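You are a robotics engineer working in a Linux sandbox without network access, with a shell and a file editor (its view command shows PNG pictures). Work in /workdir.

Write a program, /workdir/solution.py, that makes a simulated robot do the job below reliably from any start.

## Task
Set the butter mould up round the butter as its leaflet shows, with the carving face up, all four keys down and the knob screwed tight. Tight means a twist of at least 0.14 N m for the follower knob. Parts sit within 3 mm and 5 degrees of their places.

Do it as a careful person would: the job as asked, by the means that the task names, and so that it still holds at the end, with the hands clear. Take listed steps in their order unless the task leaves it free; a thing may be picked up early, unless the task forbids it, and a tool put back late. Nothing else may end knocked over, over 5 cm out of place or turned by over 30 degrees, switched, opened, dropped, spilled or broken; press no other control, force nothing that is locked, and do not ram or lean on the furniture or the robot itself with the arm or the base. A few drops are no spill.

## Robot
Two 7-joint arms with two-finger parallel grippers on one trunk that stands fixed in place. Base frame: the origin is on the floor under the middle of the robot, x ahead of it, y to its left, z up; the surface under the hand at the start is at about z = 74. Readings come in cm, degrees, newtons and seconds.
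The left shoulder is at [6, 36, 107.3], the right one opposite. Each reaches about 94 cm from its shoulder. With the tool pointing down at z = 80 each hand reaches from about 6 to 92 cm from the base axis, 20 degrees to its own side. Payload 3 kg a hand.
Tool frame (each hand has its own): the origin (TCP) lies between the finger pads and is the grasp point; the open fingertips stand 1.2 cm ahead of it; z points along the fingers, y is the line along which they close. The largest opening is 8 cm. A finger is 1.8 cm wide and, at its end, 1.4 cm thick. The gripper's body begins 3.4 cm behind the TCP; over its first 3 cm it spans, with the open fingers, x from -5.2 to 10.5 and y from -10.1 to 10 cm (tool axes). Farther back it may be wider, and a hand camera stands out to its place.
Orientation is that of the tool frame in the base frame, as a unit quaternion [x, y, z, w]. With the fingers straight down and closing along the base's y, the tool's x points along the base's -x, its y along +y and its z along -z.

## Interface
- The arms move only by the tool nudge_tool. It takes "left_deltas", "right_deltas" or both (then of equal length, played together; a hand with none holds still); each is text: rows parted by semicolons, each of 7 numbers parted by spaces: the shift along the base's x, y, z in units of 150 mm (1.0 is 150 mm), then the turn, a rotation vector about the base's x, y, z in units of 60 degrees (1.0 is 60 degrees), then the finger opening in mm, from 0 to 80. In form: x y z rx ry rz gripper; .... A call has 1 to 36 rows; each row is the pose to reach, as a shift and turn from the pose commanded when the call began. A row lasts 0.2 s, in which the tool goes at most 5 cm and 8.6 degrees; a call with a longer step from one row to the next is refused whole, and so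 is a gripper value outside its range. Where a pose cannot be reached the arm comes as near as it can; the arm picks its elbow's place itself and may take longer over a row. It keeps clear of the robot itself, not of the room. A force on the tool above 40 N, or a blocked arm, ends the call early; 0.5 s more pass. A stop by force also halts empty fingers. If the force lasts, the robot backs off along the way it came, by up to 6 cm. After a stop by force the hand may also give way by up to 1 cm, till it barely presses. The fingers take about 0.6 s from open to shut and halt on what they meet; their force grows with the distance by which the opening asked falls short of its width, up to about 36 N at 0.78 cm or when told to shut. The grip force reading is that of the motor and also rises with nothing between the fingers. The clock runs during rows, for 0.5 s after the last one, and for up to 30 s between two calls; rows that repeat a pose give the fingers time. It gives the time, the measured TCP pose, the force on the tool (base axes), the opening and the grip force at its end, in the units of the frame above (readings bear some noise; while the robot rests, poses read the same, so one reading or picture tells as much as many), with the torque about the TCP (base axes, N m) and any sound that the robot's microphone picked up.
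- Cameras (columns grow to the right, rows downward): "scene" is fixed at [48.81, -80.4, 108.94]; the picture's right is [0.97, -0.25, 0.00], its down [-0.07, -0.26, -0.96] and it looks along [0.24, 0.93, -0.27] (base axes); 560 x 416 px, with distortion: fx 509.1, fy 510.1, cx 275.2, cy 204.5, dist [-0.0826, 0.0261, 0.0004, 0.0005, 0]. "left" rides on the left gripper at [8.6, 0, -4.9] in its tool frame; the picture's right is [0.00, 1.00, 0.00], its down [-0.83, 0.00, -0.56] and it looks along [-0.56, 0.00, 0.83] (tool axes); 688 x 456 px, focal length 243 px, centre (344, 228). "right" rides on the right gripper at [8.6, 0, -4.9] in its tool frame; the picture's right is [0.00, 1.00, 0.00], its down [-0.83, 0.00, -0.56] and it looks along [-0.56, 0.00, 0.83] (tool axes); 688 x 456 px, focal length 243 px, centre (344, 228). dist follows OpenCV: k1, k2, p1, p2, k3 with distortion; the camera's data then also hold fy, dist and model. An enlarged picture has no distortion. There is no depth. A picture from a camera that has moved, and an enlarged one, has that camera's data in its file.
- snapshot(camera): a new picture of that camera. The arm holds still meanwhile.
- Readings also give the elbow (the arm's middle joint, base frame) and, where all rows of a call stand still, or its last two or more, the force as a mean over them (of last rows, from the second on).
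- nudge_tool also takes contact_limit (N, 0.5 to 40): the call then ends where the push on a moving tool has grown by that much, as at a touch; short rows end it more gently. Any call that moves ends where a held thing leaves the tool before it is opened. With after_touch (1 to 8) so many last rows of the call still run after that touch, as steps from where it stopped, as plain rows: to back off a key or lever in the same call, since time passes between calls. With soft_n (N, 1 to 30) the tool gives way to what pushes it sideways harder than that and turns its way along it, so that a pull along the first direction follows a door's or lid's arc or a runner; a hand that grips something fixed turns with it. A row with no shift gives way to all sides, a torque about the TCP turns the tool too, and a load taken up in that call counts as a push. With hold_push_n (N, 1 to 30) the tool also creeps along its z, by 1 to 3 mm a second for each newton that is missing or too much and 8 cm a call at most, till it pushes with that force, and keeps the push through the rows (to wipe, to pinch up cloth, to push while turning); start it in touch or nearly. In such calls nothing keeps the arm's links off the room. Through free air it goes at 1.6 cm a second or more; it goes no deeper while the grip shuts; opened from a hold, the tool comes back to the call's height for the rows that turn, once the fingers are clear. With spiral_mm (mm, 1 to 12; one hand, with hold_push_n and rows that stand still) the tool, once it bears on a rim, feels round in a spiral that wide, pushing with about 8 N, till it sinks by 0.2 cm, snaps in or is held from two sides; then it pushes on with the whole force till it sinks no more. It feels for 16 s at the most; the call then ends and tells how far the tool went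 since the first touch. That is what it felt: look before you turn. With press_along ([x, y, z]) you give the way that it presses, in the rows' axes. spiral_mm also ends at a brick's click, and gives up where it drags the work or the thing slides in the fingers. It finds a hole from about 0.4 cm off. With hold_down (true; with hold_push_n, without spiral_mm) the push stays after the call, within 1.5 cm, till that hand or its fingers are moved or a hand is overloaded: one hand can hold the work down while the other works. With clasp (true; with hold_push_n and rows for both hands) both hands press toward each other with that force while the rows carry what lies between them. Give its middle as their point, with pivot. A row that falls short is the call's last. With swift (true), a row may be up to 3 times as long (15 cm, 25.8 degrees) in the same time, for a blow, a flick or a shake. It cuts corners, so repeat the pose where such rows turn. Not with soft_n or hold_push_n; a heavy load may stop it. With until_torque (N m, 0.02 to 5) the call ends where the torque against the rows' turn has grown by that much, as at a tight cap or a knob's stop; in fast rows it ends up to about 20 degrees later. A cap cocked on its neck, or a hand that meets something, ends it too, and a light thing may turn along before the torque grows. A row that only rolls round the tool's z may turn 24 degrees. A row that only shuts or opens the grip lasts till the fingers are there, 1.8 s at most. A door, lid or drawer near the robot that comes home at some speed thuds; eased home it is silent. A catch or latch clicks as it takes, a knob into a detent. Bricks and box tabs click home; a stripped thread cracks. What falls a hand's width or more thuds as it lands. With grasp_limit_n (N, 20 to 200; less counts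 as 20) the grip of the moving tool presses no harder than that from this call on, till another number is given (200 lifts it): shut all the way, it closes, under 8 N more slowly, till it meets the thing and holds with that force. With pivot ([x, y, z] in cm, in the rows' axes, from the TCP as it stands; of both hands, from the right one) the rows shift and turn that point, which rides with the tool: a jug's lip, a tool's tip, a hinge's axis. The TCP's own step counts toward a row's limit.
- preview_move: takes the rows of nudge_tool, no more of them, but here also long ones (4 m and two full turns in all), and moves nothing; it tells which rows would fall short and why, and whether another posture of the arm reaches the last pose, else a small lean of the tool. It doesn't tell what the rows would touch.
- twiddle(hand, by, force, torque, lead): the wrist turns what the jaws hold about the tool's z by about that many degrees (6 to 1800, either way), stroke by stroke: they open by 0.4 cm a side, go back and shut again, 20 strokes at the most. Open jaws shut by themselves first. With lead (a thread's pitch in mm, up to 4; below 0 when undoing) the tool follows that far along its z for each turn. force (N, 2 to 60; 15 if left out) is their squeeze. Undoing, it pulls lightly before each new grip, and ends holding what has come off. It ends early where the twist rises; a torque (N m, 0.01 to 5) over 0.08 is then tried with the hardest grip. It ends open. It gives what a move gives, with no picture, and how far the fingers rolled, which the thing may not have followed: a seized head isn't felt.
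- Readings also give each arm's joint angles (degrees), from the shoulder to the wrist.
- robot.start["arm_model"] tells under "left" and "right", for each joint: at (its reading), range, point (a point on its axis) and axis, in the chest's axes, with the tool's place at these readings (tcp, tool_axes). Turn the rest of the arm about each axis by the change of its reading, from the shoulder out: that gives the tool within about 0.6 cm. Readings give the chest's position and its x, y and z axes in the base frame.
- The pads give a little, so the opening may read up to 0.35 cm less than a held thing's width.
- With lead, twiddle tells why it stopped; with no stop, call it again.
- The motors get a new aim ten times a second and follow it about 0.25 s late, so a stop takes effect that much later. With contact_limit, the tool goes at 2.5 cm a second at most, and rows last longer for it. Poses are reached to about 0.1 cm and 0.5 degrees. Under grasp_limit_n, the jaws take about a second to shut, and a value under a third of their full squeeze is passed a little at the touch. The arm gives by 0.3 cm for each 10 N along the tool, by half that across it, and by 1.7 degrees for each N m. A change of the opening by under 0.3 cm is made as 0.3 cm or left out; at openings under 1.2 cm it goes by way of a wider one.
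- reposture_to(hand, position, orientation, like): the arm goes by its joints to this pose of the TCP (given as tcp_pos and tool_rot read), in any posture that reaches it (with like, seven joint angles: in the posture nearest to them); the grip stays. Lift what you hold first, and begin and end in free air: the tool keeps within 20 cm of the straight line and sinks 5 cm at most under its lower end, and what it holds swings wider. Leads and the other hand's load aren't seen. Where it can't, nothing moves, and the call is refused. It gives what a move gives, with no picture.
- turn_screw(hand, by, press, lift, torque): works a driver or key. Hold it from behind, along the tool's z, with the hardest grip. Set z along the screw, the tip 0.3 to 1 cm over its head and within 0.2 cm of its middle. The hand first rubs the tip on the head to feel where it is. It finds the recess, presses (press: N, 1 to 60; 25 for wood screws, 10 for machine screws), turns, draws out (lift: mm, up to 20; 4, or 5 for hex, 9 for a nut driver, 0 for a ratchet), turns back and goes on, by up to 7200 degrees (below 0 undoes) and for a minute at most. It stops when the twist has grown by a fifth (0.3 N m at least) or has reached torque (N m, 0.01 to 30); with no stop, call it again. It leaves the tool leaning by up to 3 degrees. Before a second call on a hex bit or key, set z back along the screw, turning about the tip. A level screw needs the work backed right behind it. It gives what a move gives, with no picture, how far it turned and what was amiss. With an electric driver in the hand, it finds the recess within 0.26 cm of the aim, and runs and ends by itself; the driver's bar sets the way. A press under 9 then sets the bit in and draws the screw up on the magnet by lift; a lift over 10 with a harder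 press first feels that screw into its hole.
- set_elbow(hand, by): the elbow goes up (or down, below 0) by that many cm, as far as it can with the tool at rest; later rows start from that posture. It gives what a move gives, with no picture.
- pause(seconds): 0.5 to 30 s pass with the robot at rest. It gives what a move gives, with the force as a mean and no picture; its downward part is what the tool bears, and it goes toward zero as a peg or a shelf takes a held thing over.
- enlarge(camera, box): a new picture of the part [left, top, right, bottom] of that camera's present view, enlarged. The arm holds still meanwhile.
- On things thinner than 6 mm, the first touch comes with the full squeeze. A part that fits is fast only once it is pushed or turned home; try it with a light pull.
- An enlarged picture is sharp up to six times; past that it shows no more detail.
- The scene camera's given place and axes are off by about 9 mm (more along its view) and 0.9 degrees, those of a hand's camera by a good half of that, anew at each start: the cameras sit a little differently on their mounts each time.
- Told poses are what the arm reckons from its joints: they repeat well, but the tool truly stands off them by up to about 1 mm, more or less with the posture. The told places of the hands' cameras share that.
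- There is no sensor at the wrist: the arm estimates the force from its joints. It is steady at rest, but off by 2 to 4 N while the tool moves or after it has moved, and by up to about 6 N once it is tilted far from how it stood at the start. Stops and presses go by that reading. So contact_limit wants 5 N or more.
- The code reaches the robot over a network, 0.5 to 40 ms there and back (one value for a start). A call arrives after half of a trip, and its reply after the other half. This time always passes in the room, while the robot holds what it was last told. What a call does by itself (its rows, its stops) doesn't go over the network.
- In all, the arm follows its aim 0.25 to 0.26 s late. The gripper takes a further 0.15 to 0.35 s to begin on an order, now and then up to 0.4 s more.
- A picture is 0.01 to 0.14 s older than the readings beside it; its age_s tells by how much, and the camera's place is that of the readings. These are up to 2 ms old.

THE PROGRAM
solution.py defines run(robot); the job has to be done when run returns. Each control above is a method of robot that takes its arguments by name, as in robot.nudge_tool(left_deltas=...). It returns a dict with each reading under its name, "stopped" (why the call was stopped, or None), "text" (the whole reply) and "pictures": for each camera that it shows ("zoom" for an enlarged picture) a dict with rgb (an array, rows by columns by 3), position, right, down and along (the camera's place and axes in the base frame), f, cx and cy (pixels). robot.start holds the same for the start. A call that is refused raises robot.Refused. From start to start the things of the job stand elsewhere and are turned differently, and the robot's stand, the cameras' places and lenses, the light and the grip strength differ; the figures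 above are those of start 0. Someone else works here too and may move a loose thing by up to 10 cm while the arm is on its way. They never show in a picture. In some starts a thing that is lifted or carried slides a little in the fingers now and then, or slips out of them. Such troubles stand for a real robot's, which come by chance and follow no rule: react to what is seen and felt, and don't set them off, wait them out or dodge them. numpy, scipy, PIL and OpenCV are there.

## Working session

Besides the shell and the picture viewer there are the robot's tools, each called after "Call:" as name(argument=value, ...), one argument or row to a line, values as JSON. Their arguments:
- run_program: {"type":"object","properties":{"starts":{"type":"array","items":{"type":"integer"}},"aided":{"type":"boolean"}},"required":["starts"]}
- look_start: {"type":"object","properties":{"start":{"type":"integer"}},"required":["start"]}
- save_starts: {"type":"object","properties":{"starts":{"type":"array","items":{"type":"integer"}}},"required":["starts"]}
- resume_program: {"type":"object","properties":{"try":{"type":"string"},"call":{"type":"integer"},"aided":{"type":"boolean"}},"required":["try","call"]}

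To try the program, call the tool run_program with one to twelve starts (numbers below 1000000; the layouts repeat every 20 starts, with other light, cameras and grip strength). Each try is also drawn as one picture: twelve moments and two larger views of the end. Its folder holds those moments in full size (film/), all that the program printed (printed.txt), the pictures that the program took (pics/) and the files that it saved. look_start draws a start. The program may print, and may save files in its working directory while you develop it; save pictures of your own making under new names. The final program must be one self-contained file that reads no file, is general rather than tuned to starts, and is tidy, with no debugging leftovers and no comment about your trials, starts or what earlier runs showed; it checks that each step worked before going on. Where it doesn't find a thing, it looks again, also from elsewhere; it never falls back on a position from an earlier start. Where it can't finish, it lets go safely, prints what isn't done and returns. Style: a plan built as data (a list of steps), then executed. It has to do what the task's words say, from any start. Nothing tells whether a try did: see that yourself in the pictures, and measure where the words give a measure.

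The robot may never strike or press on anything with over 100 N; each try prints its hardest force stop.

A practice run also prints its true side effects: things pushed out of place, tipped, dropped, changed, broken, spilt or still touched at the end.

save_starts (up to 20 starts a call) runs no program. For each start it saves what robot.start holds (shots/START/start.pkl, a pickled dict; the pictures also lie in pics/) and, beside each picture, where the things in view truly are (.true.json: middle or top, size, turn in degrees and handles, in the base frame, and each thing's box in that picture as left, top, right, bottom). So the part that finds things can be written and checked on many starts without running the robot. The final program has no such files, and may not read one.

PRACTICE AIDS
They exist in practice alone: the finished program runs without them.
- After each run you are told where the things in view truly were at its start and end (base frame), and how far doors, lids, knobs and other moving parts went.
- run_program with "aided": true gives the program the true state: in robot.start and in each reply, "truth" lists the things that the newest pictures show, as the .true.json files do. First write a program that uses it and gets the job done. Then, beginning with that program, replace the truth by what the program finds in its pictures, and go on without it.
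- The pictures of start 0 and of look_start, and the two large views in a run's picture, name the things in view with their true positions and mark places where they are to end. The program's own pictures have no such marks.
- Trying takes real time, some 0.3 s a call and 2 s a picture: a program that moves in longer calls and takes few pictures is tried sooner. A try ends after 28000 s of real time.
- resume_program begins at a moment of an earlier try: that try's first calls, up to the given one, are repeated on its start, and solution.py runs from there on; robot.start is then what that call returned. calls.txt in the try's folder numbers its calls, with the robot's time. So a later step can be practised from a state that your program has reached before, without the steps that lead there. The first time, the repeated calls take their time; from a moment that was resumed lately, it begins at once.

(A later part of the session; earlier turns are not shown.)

View /workdir/runs/082_start309/film.png

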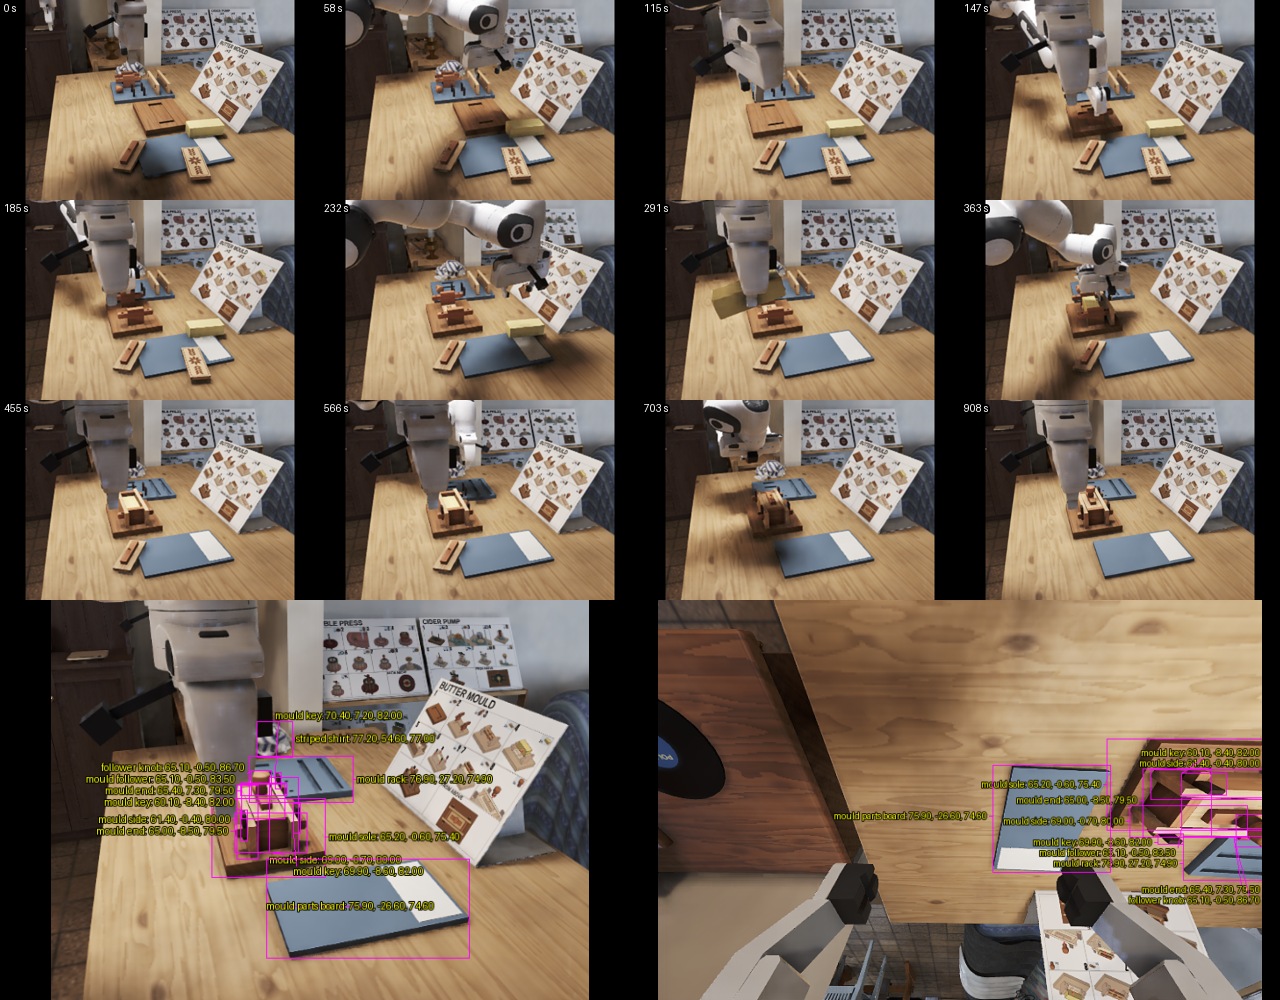

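Call:
run_program(
  starts=[310,311,312,313,314,315,316,317,318,319],
)

```text
start 310: the program ran to its end; ended at 901 s after 419 calls; force stops 0; side effects: none; picture: runs/083_start310/film.png
truly, at the start (base frame, cm): mould sole middle [76.6, 10.1, 75.4], turned -99.0 degrees; mould end middle [68.6, 49.0, 78.5], turned -97.0 degrees; mould side middle [79.3, 38.5, 78.0], turned -97.0 degrees; mould end middle [67.8, 43.0, 78.5], turned -97.0 degrees; mould side middle [84.8, 37.8, 78.0], turned -97.0 degrees; mould key middle [72.4, 35.9, 77.2], turned -97.0 degrees; mould key middle [71.7, 29.9, 77.2], turned -97.0 degrees; mould key middle [67.5, 36.5, 77.2], turned -97.0 degrees; mould key middle [66.7, 30.6, 77.2], turned -97.0 degrees; carved print plate middle [67.7, -21.7, 75.8], turned 98.0 degrees; butter block middle [85.8, -17.8, 77.4], turned -179.0 degrees; mould follower middle [54.5, -13.5, 76.4], turned -60.0 degrees; follower knob middle [60.1, 32.3, 77.6], turned -148.0 degrees; mould rack middle [72.9, 39.3, 74.9], turned -97.0 degrees; mould parts board middle [72.1, -17.2, 74.6], turned -88.0 degrees
truly, at the end (base frame, cm): mould sole middle [68.7, 9.5, 75.4], turned -99.0 degrees; mould end middle [70.0, 17.3, 79.5], turned -99.0 degrees; mould side middle [72.5, 8.9, 80.0], turned -99.0 degrees; mould end middle [67.6, 1.7, 79.5], turned -99.0 degrees; mould side middle [65.0, 10.0, 80.0], turned -99.0 degrees; mould key middle [65.1, 18.0, 82.0], turned 81.0 degrees; mould key middle [74.8, 16.5, 82.0], turned -99.0 degrees; mould key middle [62.7, 2.4, 82.0], turned -99.0 degrees; mould key middle [72.4, 0.9, 82.0], turned 81.0 degrees; carved print plate middle [68.7, 9.5, 77.1], turned 81.0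 degrees; butter block middle [68.8, 9.4, 79.8], turned -99.0 degrees; mould follower middle [68.8, 9.4, 83.5], turned -97.0 degrees; follower knob middle [68.8, 9.4, 86.7], turned 153.0 degrees; mould rack middle [72.9, 39.3, 74.9], turned -97.0 degrees; striped shirt middle [72.2, 64.6, 77.0], its own corners (two of the hem, then the upper outer ends) [[73.3, 61.4, 74.9], [74.0, 64.0, 74.1], [80.8, 70.4, 74.1], [62.2, 61.9, 74.2]], the middle of its top edge [70.5, 68.9, 74.2], 21% lying open
The mould is set up.

start 311: the program ran to its end; ended at 1048 s after 470 calls; force stops 0; side effects: none; picture: runs/083_start311/film.png
truly, at the start (base frame, cm): mould sole middle [75.0, -15.6, 75.4], turned -2.0 degrees; mould end middle [73.0, 25.5, 78.5], turned -99.0 degrees; mould side middle [83.5, 14.8, 78.0], turned -99.0 degrees; mould end middle [72.1, 19.6, 78.5], turned -99.0 degrees; mould side middle [88.9, 14.0, 78.0], turned -99.0 degrees; mould key middle [76.5, 12.4, 77.2], turned -99.0 degrees; mould key middle [75.6, 6.4, 77.2], turned -99.0 degrees; mould key middle [71.6, 13.1, 77.2], turned -99.0 degrees; mould key middle [70.7, 7.2, 77.2], turned -99.0 degrees; carved print plate middle [76.0, -36.0, 75.8], turned -90.0 degrees; butter block middle [88.5, -35.9, 77.4], turned 45.0 degrees; mould follower middle [57.6, -41.0, 76.4], turned 55.0 degrees; follower knob middle [58.4, 10.4, 75.7], turned 152.0 degrees; mould rack middle [77.1, 15.8, 74.9], turned -99.0 degrees; mould parts board middle [76.0, -36.0, 74.6], turned -90.0 degrees; striped shirt middle [77.1, 44.6, 77.0], its own corners (two of the hem, then the upper outer ends) [[78.3, 41.4, 74.9], [79.0, 44.0, 74.1], [85.8, 50.4, 74.1], [67.2, 41.9, 74.2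]], the middle of its top edge [75.5, 49.0, 74.2], 21% lying open
truly, at the end (base frame, cm): mould sole middle [57.8, -9.9, 75.4], turned -1.0 degrees; mould end middle [49.9, -9.7, 79.5], turned -1.0 degrees; mould side middle [57.9, -6.1, 80.0], turned -1.0 degrees; mould end middle [65.7, -10.1, 79.5], turned -1.0 degrees; mould side middle [57.7, -13.7, 80.0], turned -1.0 degrees; mould key middle [49.8, -14.7, 82.0], turned -1.0 degrees; mould key middle [49.9, -4.8, 82.0], turned -1.0 degrees; mould key middle [65.6, -15.0, 82.0], turned -1.0 degrees; mould key middle [65.8, -5.2, 82.0], turned -1.0 degrees; carved print plate middle [57.8, -9.9, 77.1], turned 179.0 degrees; mould follower middle [57.7, -9.9, 83.5], turned 0.0 degrees; follower knob middle [57.7, -9.9, 86.7], turned 1.0 degrees; striped shirt middle [77.1, 44.6, 77.0], its own corners (two of the hem, then the upper outer ends) [[78.3, 41.4, 74.9], [79.0, 44.0, 74.1], [85.8, 50.4, 74.1], [67.2, 41.9, 74.2]], the middle of its top edge [75.5, 49.0, 74.2], 21% lying open; mould parts board middle [76.0, -36.0, 74.6], turned -90.0 degrees
fit part plate 0: the plate cannot be made out in the fingers
fit part key 3: the left hand stopped in row 4 (left hand): the held thing left the tool; the commanded pose is now the measured one
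fit part knob 0: the left hand stopped in row 3 (left hand): the held thing left the tool; the commanded pose is now the measured one
The mould is set up.

start 312: the program ran to its end; ended at 1190 s after 601 calls; force stops 0; side effects: none; picture: runs/083_start312/film.png
truly, at the start (base frame, cm): mould sole middle [72.9, 0.5, 75.4], turned 8.0 degrees; mould end middle [70.3, 36.6, 78.5], turned -85.0 degrees; mould side middle [83.0, 28.7, 78.0], turned -85.0 degrees; mould end middle [70.8, 30.6, 78.5], turned -85.0 degrees; mould side middle [88.5, 29.2, 78.0], turned -85.0 degrees; mould key middle [76.8, 24.6, 77.2], turned -85.0 degrees; mould key middle [77.4, 18.7, 77.2], turned -85.0 degrees; mould key middle [71.9, 24.2, 77.2], turned -85.0 degrees; mould key middle [72.4, 18.2, 77.2], turned -85.0 degrees; carved print plate middle [75.7, -31.5, 75.8], turned 113.0 degrees; butter block middle [87.7, -33.0, 77.4], turned -74.0 degrees; mould follower middle [59.1, -23.0, 76.4], turned -103.0 degrees; follower knob middle [54.2, 23.1, 75.7], turned -40.0 degrees; mould parts board middle [76.0, -26.0, 74.6], turned -90.0 degrees; mould rack middle [76.5, 28.1, 74.9], turned -85.0 degrees
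truly, at the end (base frame, cm): mould sole middle [65.6, 0.8, 75.4], turned 8.0 degrees; mould end middle [73.4, 2.0, 79.5], turned 8.0 degrees; mould side middle [66.1, -2.9, 80.0], turned 8.0 degrees; mould end middle [57.8, -0.3, 79.5], turned 8.0 degrees; mould side middle [65.0, 4.6, 80.0], turned 8.0 degrees; mould key middle [72.8, 6.9, 82.0], turned 8.0 degrees; mould key middle [74.1, -2.9, 82.0], turned 8.0 degrees; mould key middle [57.2, 4.6, 82.0], turned 8.0 degrees; mould key middle [58.5, -5.2, 82.0], turned 8.0 degrees; butter block middle [65.7, 0.8, 79.8], turned -172.0 degrees; mould follower middle [65.6, 0.9, 83.5], turned -171.0 degrees; follower knob middle [65.6, 0.9, 86.7], turned 180.0 degrees; striped shirt middle [77.2, 54.6, 77.0], its own corners (two of the hem, then the upper outer ends) [[78.3, 51.4, 74.9], [79.0, 54.0, 74.1], [85.8, 60.4, 74.1], [67.2, 51.8, 74.2]], the middle of its top edge [75.5, 58.9, 74.2], 21% lying open; mould rack middle [77.5, 28.1, 74.9], turned -85.0 degrees; mould parts board middle [76.0, -26.0, 74.6], turned -90.0 degrees
The mould is set up.

start 313: the program ran to its end; ended at 1467 s after 536 calls; force stops 1, the hardest at 40 N; side effects: none; picture: runs/083_start313/film.png
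truly, at the start (base frame, cm): mould sole middle [63.1, 7.2, 75.4], turned -3.0 degrees; mould end middle [60.0, 42.7, 78.5], turned -86.0 degrees; mould side middle [72.6, 34.5, 78.0], turned -86.0 degrees; mould end middle [60.4, 36.7, 78.5], turned -86.0 degrees; mould side middle [78.1, 34.9, 78.0], turned -86.0 degrees; mould key middle [66.4, 30.6, 77.2], turned -86.0 degrees; mould key middle [66.8, 24.6, 77.2], turned -86.0 degrees; mould key middle [61.4, 30.3, 77.2], turned -86.0 degrees; mould key middle [61.8, 24.3, 77.2], turned -86.0 degrees; carved print plate middle [67.3, -26.5, 75.8], turned 92.0 degrees; butter block middle [81.4, -23.0, 77.2], turned 160.0 degrees; mould follower middle [52.7, -17.6, 76.8], turned -41.0 degrees; follower knob middle [44.8, 22.3, 75.7], turned -156.0 degrees; mould rack middle [66.1, 34.1, 74.9], turned -86.0 degrees; mould parts board middle [66.0, -21.0, 74.6], turned -90.0 degrees; striped shirt middle [67.2, 59.6, 77.0], its own corners (two of the hem, then the upper outer ends) [[68.3, 56.4, 74.9], [69.0, 59.0, 74.1], [75.8, 65.4, 74.1], [57.2, 56.9, 74.2]], the middle of its top edge [65.5, 63.9, 74.2], 21% lying open
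truly, at the end (base frame, cm): mould sole middle [63.1, 7.2, 75.4], turned -3.0 degrees; mould end middle [55.2, 7.7, 79.5], turned -3.0 degrees; mould side middle [63.3, 11.0, 80.0], turned -3.0 degrees; mould end middle [71.0, 6.8, 79.5], turned -3.0 degrees; mould side middle [62.9, 3.5, 80.0], turned -3.0 degrees; mould key middle [60.2, 18.8, 75.8], turned -10.0 degrees; mould key middle [55.5, 12.6, 82.0], turned -3.0 degrees; mould key middle [70.7, 2.0, 82.0], turned -3.0 degrees; mould key middle [71.3, 11.7, 82.0], turned -3.0 degrees; butter block middle [63.1, 7.3, 79.8], turned -3.0 degrees; mould follower middle [52.7, -17.6, 76.8], turned -41.0 degrees; follower knob middle [44.8, 22.3, 75.7], turned -156.0 degrees; mould rack middle [66.1, 34.1, 74.9], turned -86.0 degrees; striped shirt middle [67.2, 59.6, 77.0], its own corners (two of the hem, then the upper outer ends) [[68.3, 56.4, 74.9], [69.0, 59.0, 74.1], [75.8, 65.4, 74.1], [57.2, 56.9, 74.2]], the middle of its top edge [65.5, 63.9, 74.2], 21% lying open; mould parts board middle [66.0, -21.0, 74.6], turned -90.0 degrees
fit part end 1: the left hand stopped in row 6 (left hand): the held thing left the tool; the commanded pose is now the measured one
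fit part key 3: the left hand stopped in row 8 (left hand): the held thing left the tool; the commanded pose is now the measured one
fit part key 3: the key lies where no hand can take it
fit part key 3: the key lies where no hand can take it
fit part key 3: the key lies where no hand can take it
fit part key 3: the key lies where no hand can take it
fit part key 3: the key lies where no hand can take it
fit part key 3: the key lies where no hand can take it
Not done: fit part key 3; fit part follower 0; fit part knob 0; check mould

start 314: the program ran to its end; ended at 935 s after 403 calls; force stops 0; side effects: none; picture: runs/083_start314/film.png
truly, at the start (base frame, cm): mould sole middle [77.1, -4.4, 75.4], turned -88.0 degrees; mould end middle [71.2, 39.1, 78.5], turned -89.0 degrees; mould side middle [83.3, 30.3, 78.0], turned -89.0 degrees; mould end middle [71.3, 33.1, 78.5], turned -89.0 degrees; mould side middle [88.8, 30.3, 78.0], turned -89.0 degrees; mould key middle [76.9, 26.7, 77.2], turned -89.0 degrees; mould key middle [76.9, 20.7, 77.2], turned -89.0 degrees; mould key middle [71.9, 26.6, 77.2], turned -89.0 degrees; mould key middle [71.9, 20.6, 77.2], turned -89.0 degrees; carved print plate middle [78.3, -30.5, 75.8], turned -84.0 degrees; butter block middle [90.4, -32.4, 77.4], turned -41.0 degrees; mould follower middle [65.2, -26.1, 76.8], turned -10.0 degrees; follower knob middle [59.1, 20.8, 76.2], turned -134.0 degrees; mould rack middle [76.8, 30.2, 74.9], turned -89.0 degrees; mould parts board middle [78.3, -30.5, 74.6], turned -84.0 degrees
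truly, at the end (base frame, cm): mould sole middle [65.6, 0.5, 75.4], turned -88.0 degrees; mould end middle [65.3, 8.4, 79.5], turned 92.0 degrees; mould side middle [69.4, 0.6, 80.0], turned -88.0 degrees; mould end middle [65.8, -7.4, 79.5], turned 92.0 degrees; mould side middle [61.8, 0.4, 80.0], turned -88.0 degrees; mould key middle [60.4, 8.2, 82.0], turned 92.0 degrees; mould key middle [70.3, 8.5, 82.0], turned -88.0 degrees; mould key middle [60.9, -7.5, 82.0], turned 92.0 degrees; mould key middle [70.8, -7.3, 82.0], turned -88.0 degrees; butter block middle [65.6, 0.5, 79.8], turned 92.0 degrees; mould follower middle [65.6, 0.5, 83.5], turned -87.0 degrees; follower knob middle [65.6, 0.5, 86.7], turned -178.0 degrees; striped shirt middle [77.2, 54.6, 77.0], its own corners (two of the hem, then the upper outer ends) [[78.3, 51.4, 74.9], [79.0, 54.0, 74.1], [85.8, 60.4, 74.1], [67.2, 51.8, 74.2]], the middle of its top edge [75.5, 58.9, 74.2], 21% lying open; mould rack middle [77.6, 30.3, 74.9], turned -89.0 degrees; mould parts board middle [78.3, -30.5, 74.6], turned -84.0 degrees
The mould is set up.

start 315: the program ran to its end; ended at 929 s after 445 calls; force stops 0; side effects: none; picture: runs/083_start315/film.png
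truly, at the start (base frame, cm): mould sole middle [72.1, -2.3, 75.4], turned -4.0 degrees; mould end middle [62.0, 35.8, 78.5], turned -93.0 degrees; mould side middle [73.5, 26.2, 78.0], turned -93.0 degrees; mould end middle [61.7, 29.8, 78.5], turned -93.0 degrees; mould side middle [79.0, 26.0, 78.0], turned -93.0 degrees; mould key middle [66.9, 23.1, 77.2], turned -93.0 degrees; mould key middle [66.6, 17.1, 77.2], turned -93.0 degrees; mould key middle [61.9, 23.3, 77.2], turned -93.0 degrees; mould key middle [61.6, 17.3, 77.2], turned -93.0 degrees; carved print plate middle [66.2, -26.8, 75.8], turned -93.0 degrees; butter block middle [82.1, -37.4, 76.8], turned 37.0 degrees; mould follower middle [50.9, -26.4, 76.7], turned -115.0 degrees; follower knob middle [47.0, 25.5, 75.7], turned 79.0 degrees; mould rack middle [67.1, 26.5, 74.9], turned -93.0 degrees; mould parts board middle [66.2, -26.8, 74.6], turned -93.0 degrees; striped shirt middle [67.2, 54.6, 77.0], its own corners (two of the hem, then the upper outer ends) [[68.3, 51.4, 74.9], [69.0, 54.0, 74.1], [75.8, 60.4, 74.1], [57.2, 51.9, 74.2]], the middle of its top edge [65.5, 58.9, 74.2], 21% lying open
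truly, at the end (base frame, cm): mould sole middle [65.5, 0.6, 75.4], turned -4.0 degrees; mould end middle [57.6, 1.2, 79.5], turned -4.0 degrees; mould side middle [65.9, 4.4, 80.0], turned -4.0 degrees; mould end middle [73.4, 0.0, 79.5], turned -4.0 degrees; mould side middle [65.3, -3.2, 80.0], turned -4.0 degrees; mould key middle [57.2, -3.7, 82.0], turned -4.0 degrees; mould key middle [58.1, 6.1, 82.0], turned -4.0 degrees; mould key middle [73.0, -4.9, 82.0], turned -4.0 degrees; mould key middle [73.8, 4.9, 82.0], turned -4.0 degrees; carved print plate middle [65.5, 0.6, 77.1], turned 176.0 degrees; butter block middle [65.5, 0.6, 79.8], turned -4.0 degrees; mould follower middle [65.5, 0.6, 83.5], turned 177.0 degrees; follower knob middle [65.5, 0.6, 86.7], turned -171.0 degrees; striped shirt middle [67.2, 54.6, 77.0], its own corners (two of the hem, then the upper outer ends) [[68.3, 51.4, 74.9], [69.0, 54.0, 74.1], [75.8, 60.4, 74.1], [57.2, 51.9, 74.2]], the middle of its top edge [65.5, 58.9, 74.2], 21% lying open; mould rack middle [67.1, 26.5, 74.9], turned -93.0 degrees; mould parts board middle [66.2, -26.8, 74.6], turned -93.0 degrees
fit part follower 0: the right hand stopped in row 6 (right hand): the held thing left the tool; the commanded pose is now the measured one
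fit part follower 0: the follower does not come up with the hand
The mould is set up.

start 316: the program ran to its end; ended at 2076 s after 674 calls; force stops 0; side effects: none; picture: runs/083_start316/film.png
truly, at the start (base frame, cm): mould sole middle [72.2, -6.3, 75.4], turned -82.0 degrees; mould end middle [67.3, 30.8, 78.5], turned -92.0 degrees; mould side middle [79.0, 21.4, 78.0], turned -92.0 degrees; mould end middle [67.1, 24.8, 78.5], turned -92.0 degrees; mould side middle [84.5, 21.2, 78.0], turned -92.0 degrees; mould key middle [72.4, 18.1, 77.2], turned -92.0 degrees; mould key middle [72.2, 12.1, 77.2], turned -92.0 degrees; mould key middle [67.4, 18.3, 77.2], turned -92.0 degrees; mould key middle [67.2, 12.3, 77.2], turned -92.0 degrees; carved print plate middle [69.4, -28.2, 75.8], turned 82.0 degrees; butter block middle [84.0, -40.4, 77.3], turned -92.0 degrees; mould follower middle [55.0, -33.6, 76.6], turned 71.0 degrees; follower knob middle [61.3, 15.5, 78.0], turned -92.0 degrees; mould rack middle [72.5, 21.6, 74.9], turned -92.0 degrees; mould parts board middle [71.0, -31.0, 74.6], turned -90.0 degrees; striped shirt middle [72.2, 49.6, 77.0], its own corners (two of the hem, then the upper outer ends) [[73.3, 46.4, 74.9], [74.0, 49.0, 74.1], [80.8, 55.4, 74.1], [62.2, 46.9, 74.2]], the middle of its top edge [70.5, 53.9, 74.2], 21% lying open
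truly, at the end (base frame, cm): mould sole middle [59.5, -6.3, 75.4], turned -82.0 degrees; mould end middle [58.4, 1.5, 79.5], turned 98.0 degrees; mould side middle [63.2, -5.8, 80.0], turned -82.0 degrees; mould end middle [60.6, -14.1, 79.5], turned -82.0 degrees; mould side middle [55.8, -6.8, 80.0], turned -82.0 degrees; mould key middle [53.6, 0.9, 82.0], turned 97.0 degrees; mould key middle [63.2, 2.2, 82.0], turned -82.0 degrees; mould key middle [55.8, -14.8, 82.0], turned 98.0 degrees; mould key middle [65.5, -13.4, 82.0], turned -82.0 degrees; mould follower middle [59.5, -6.3, 83.5], turned 98.0 degrees; follower knob middle [61.5, 15.5, 78.0], turned -92.0 degrees; striped shirt middle [72.2, 49.6, 77.0], its own corners (two of the hem, then the upper outer ends) [[73.3, 46.4, 74.9], [74.0, 49.0, 74.1], [80.8, 55.4, 74.1], [62.2, 46.9, 74.2]], the middle of its top edge [70.5, 53.9, 74.2], 21% lying open; mould parts board middle [71.0, -31.0, 74.6], turned -90.0 degrees; mould rack middle [72.8, 21.6, 74.9], turned -92.0 degrees
fit part end 1: the left hand stopped in row 4 (left hand): the held thing left the tool; the commanded pose is now the measured one
fit part end 1: the left hand stopped in row 4 (left hand): the held thing left the tool; the commanded pose is now the measured one
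fit part follower 0: the follower has slipped out
fit part butter 0: the butter cannot be found
fit part butter 0: the butter cannot be found
fit part butter 0: the butter cannot be found
fit part butter 0: the butter cannot be found
fit part butter 0: the butter cannot be found
fit part butter 0: the butter cannot be found
Not done: fit part butter 0; fit part follower 0; fit part knob 0; check mould

start 317: the program ran to its end; ended at 813 s after 384 calls; force stops 0; side effects: none; picture: runs/083_start317/film.png
truly, at the start (base frame, cm): mould sole middle [67.5, -9.6, 75.4], turned -95.0 degrees; mould end middle [61.7, 28.4, 78.5], turned -92.0 degrees; mould side middle [73.3, 18.9, 78.0], turned -92.0 degrees; mould end middle [61.4, 22.4, 78.5], turned -92.0 degrees; mould side middle [78.8, 18.7, 78.0], turned -92.0 degrees; mould key middle [66.6, 15.7, 77.2], turned -92.0 degrees; mould key middle [66.4, 9.7, 77.2], turned -92.0 degrees; mould key middle [61.7, 15.9, 77.2], turned -92.0 degrees; mould key middle [61.4, 9.9, 77.2], turned -92.0 degrees; carved print plate middle [64.2, -45.9, 75.7], turned 118.0 degrees; butter block middle [66.2, -29.6, 77.4], turned -156.0 degrees; mould follower middle [51.0, -32.8, 76.8], turned -113.0 degrees; follower knob middle [53.8, 16.3, 77.6], turned -89.0 degrees; mould rack middle [66.8, 19.2, 74.9], turned -92.0 degrees; mould parts board middle [66.0, -36.0, 74.6], turned -90.0 degrees; striped shirt middle [67.2, 44.6, 77.0], its own corners (two of the hem, then the upper outer ends) [[68.3, 41.4, 74.9], [69.0, 44.0, 74.1], [75.8, 50.4, 74.1], [57.2, 41.9, 74.2]], the middle of its top edge [65.5, 48.9, 74.2], 21% lying open
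truly, at the end (base frame, cm): mould sole middle [58.8, -8.6, 75.4], turned -95.0 degrees; mould end middle [59.6, -0.8, 79.5], turned 84.0 degrees; mould side middle [62.6, -9.1, 80.0], turned -96.0 degrees; mould end middle [58.1, -16.5, 79.5], turned 85.0 degrees; mould side middle [55.0, -8.3, 80.0], turned -96.0 degrees; mould key middle [54.7, -0.3, 82.0], turned 84.0 degrees; mould key middle [64.5, -1.2, 82.0], turned -96.0 degrees; mould key middle [53.2, -16.0, 82.0], turned 84.0 degrees; mould key middle [63.0, -16.9, 82.0], turned -96.0 degrees; carved print plate middle [58.8, -8.6, 77.1], turned 85.0 degrees; butter block middle [58.8, -8.6, 79.8], turned -95.0 degrees; mould follower middle [58.8, -8.7, 83.5], turned -94.0 degrees; follower knob middle [58.8, -8.7, 86.7], turned 157.0 degrees; striped shirt middle [67.2, 44.6, 77.0], its own corners (two of the hem, then the upper outer ends) [[68.3, 41.4, 74.9], [69.0, 44.0, 74.1], [75.8, 50.4, 74.1], [57.2, 41.9, 74.2]], the middle of its top edge [65.5, 48.9, 74.2], 21% lying open; mould parts board middle [66.0, -36.0, 74.6], turned -90.0 degrees; mould rack middle [66.8, 19.0, 74.9], turned -92.0 degrees
The mould is set up.

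start 318: the program ran to its end; ended at 1388 s after 551 calls; force stops 0; side effects: none; picture: runs/083_start318/film.png
truly, at the start (base frame, cm): mould sole middle [67.7, 0.5, 75.4], turned -169.0 degrees; mould end middle [61.8, 36.2, 78.5], turned -91.0 degrees; mould side middle [73.7, 27.0, 78.0], turned -91.0 degrees; mould end middle [61.7, 30.2, 78.5], turned -91.0 degrees; mould side middle [79.2, 26.9, 78.0], turned -91.0 degrees; mould key middle [67.1, 23.6, 77.2], turned -91.0 degrees; mould key middle [67.0, 17.6, 77.2], turned -91.0 degrees; mould key middle [62.1, 23.7, 77.2], turned -91.0 degrees; mould key middle [62.0, 17.7, 77.2], turned -91.0 degrees; carved print plate middle [66.9, -25.2, 75.8], turned -91.0 degrees; butter block middle [75.7, -32.8, 77.4], turned 97.0 degrees; mould follower middle [48.3, -23.5, 76.4], turned -166.0 degrees; follower knob middle [55.1, 24.1, 77.6], turned -173.0 degrees; mould parts board middle [66.9, -25.2, 74.6], turned -91.0 degrees; mould rack middle [67.2, 27.1, 74.9], turned -91.0 degrees; striped shirt middle [67.2, 54.6, 77.0], its own corners (two of the hem, then the upper outer ends) [[68.3, 51.4, 74.9], [69.0, 54.0, 74.1], [75.8, 60.4, 74.1], [57.2, 51.9, 74.2]], the middle of its top edge [65.5, 58.9, 74.2], 21% lying open
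truly, at the end (base frame, cm): mould sole middle [64.4, -0.6, 75.4], turned -169.0 degrees; mould end middle [72.2, 1.0, 79.5], turned -169.0 degrees; mould side middle [65.1, -4.3, 80.0], turned -169.0 degrees; mould end middle [56.6, -2.1, 79.5], turned 11.0 degrees; mould side middle [63.6, 3.1, 80.0], turned 11.0 degrees; mould key middle [71.2, 5.8, 82.0], turned 11.0 degrees; mould key middle [73.1, -3.9, 82.0], turned 11.0 degrees; mould key middle [55.7, 2.7, 82.0], turned 11.0 degrees; mould key middle [57.6, -7.0, 82.0], turned 11.0 degrees; carved print plate middle [64.4, -0.6, 77.1], turned -169.0 degrees; butter block middle [64.5, -0.6, 79.8], turned 12.0 degrees; mould follower middle [64.4, -0.6, 83.5], turned -168.0 degrees; follower knob middle [64.4, -0.6, 86.7], turned 160.0 degrees; striped shirt middle [67.2, 54.6, 77.0], its own corners (two of the hem, then the upper outer ends) [[68.3, 51.4, 74.9], [69.0, 54.0, 74.1], [75.8, 60.4, 74.1], [57.2, 51.9, 74.2]], the middle of its top edge [65.5, 58.9, 74.2], 21% lying open; mould rack middle [67.2, 27.1, 74.9], turned -91.0 degrees; mould parts board middle [66.9, -25.2, 74.6], turned -91.0 degrees
fit part end 0: the left hand stopped in row 5 (left hand): the held thing left the tool; the commanded pose is now the measured one
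The mould is set up.

start 319: the program ran to its end; ended at 840 s after 399 calls; force stops 0; side effects: none; picture: runs/083_start319/film.png
truly, at the start (base frame, cm): mould sole middle [66.1, 1.1, 75.4], turned 176.0 degrees; mould end middle [62.9, 36.0, 78.5], turned -93.0 degrees; mould side middle [74.4, 26.3, 78.0], turned -93.0 degrees; mould end middle [62.6, 30.0, 78.5], turned -93.0 degrees; mould side middle [79.9, 26.0, 78.0], turned -93.0 degrees; mould key middle [67.7, 23.2, 77.2], turned -93.0 degrees; mould key middle [67.4, 17.2, 77.2], turned -93.0 degrees; mould key middle [62.7, 23.5, 77.2], turned -93.0 degrees; mould key middle [62.4, 17.5, 77.2], turned -93.0 degrees; carved print plate middle [68.7, -27.5, 75.8], turned 80.0 degrees; butter block middle [76.9, -21.0, 77.4], turned 87.0 degrees; mould follower middle [54.8, -19.5, 76.8], turned -94.0 degrees; follower knob middle [47.5, 22.7, 75.7], turned 131.0 degrees; mould parts board middle [67.8, -24.8, 74.6], turned -92.0 degrees; mould rack middle [67.9, 26.7, 74.9], turned -93.0 degrees; striped shirt middle [67.2, 54.6, 77.0], its own corners (two of the hem, then the upper outer ends) [[68.3, 51.4, 74.9], [69.0, 54.0, 74.1], [75.8, 60.4, 74.1], [57.2, 51.9, 74.2]], the middle of its top edge [65.5, 58.9, 74.2], 21% lying open
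truly, at the end (base frame, cm): mould sole middle [66.1, 1.1, 75.4], turned 176.0 degrees; mould end middle [58.2, 1.7, 79.5], turned -5.0 degrees; mould side middle [66.4, 5.0, 80.0], turned -4.0 degrees; mould end middle [74.0, 0.5, 79.5], turned -5.0 degrees; mould side middle [65.8, -2.7, 80.0], turned -5.0 degrees; mould key middle [57.8, -3.2, 82.0], turned -5.0 degrees; mould key middle [58.6, 6.7, 82.0], turned -4.0 degrees; mould key middle [73.6, -4.4, 82.0], turned -5.0 degrees; mould key middle [74.4, 5.4, 82.0], turned -4.0 degrees; carved print plate middle [66.1, 1.1, 77.1], turned -4.0 degrees; butter block middle [66.2, 1.1, 79.8], turned -4.0 degrees; mould follower middle [66.0, 1.2, 83.5], turned 177.0 degrees; follower knob middle [66.0, 1.2, 86.7], turned -170.0 degrees; striped shirt middle [67.2, 54.6, 77.0], its own corners (two of the hem, then the upper outer ends) [[68.3, 51.4, 74.9], [69.0, 54.0, 74.1], [75.8, 60.4, 74.1], [57.2, 51.9, 74.2]], the middle of its top edge [65.5, 58.9, 74.2], 21% lying open; mould rack middle [67.9, 26.7, 74.9], turned -93.0 degrees; mould parts board middle [67.8, -24.8, 74.6], turned -92.0 degrees
The mould is set up.
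```

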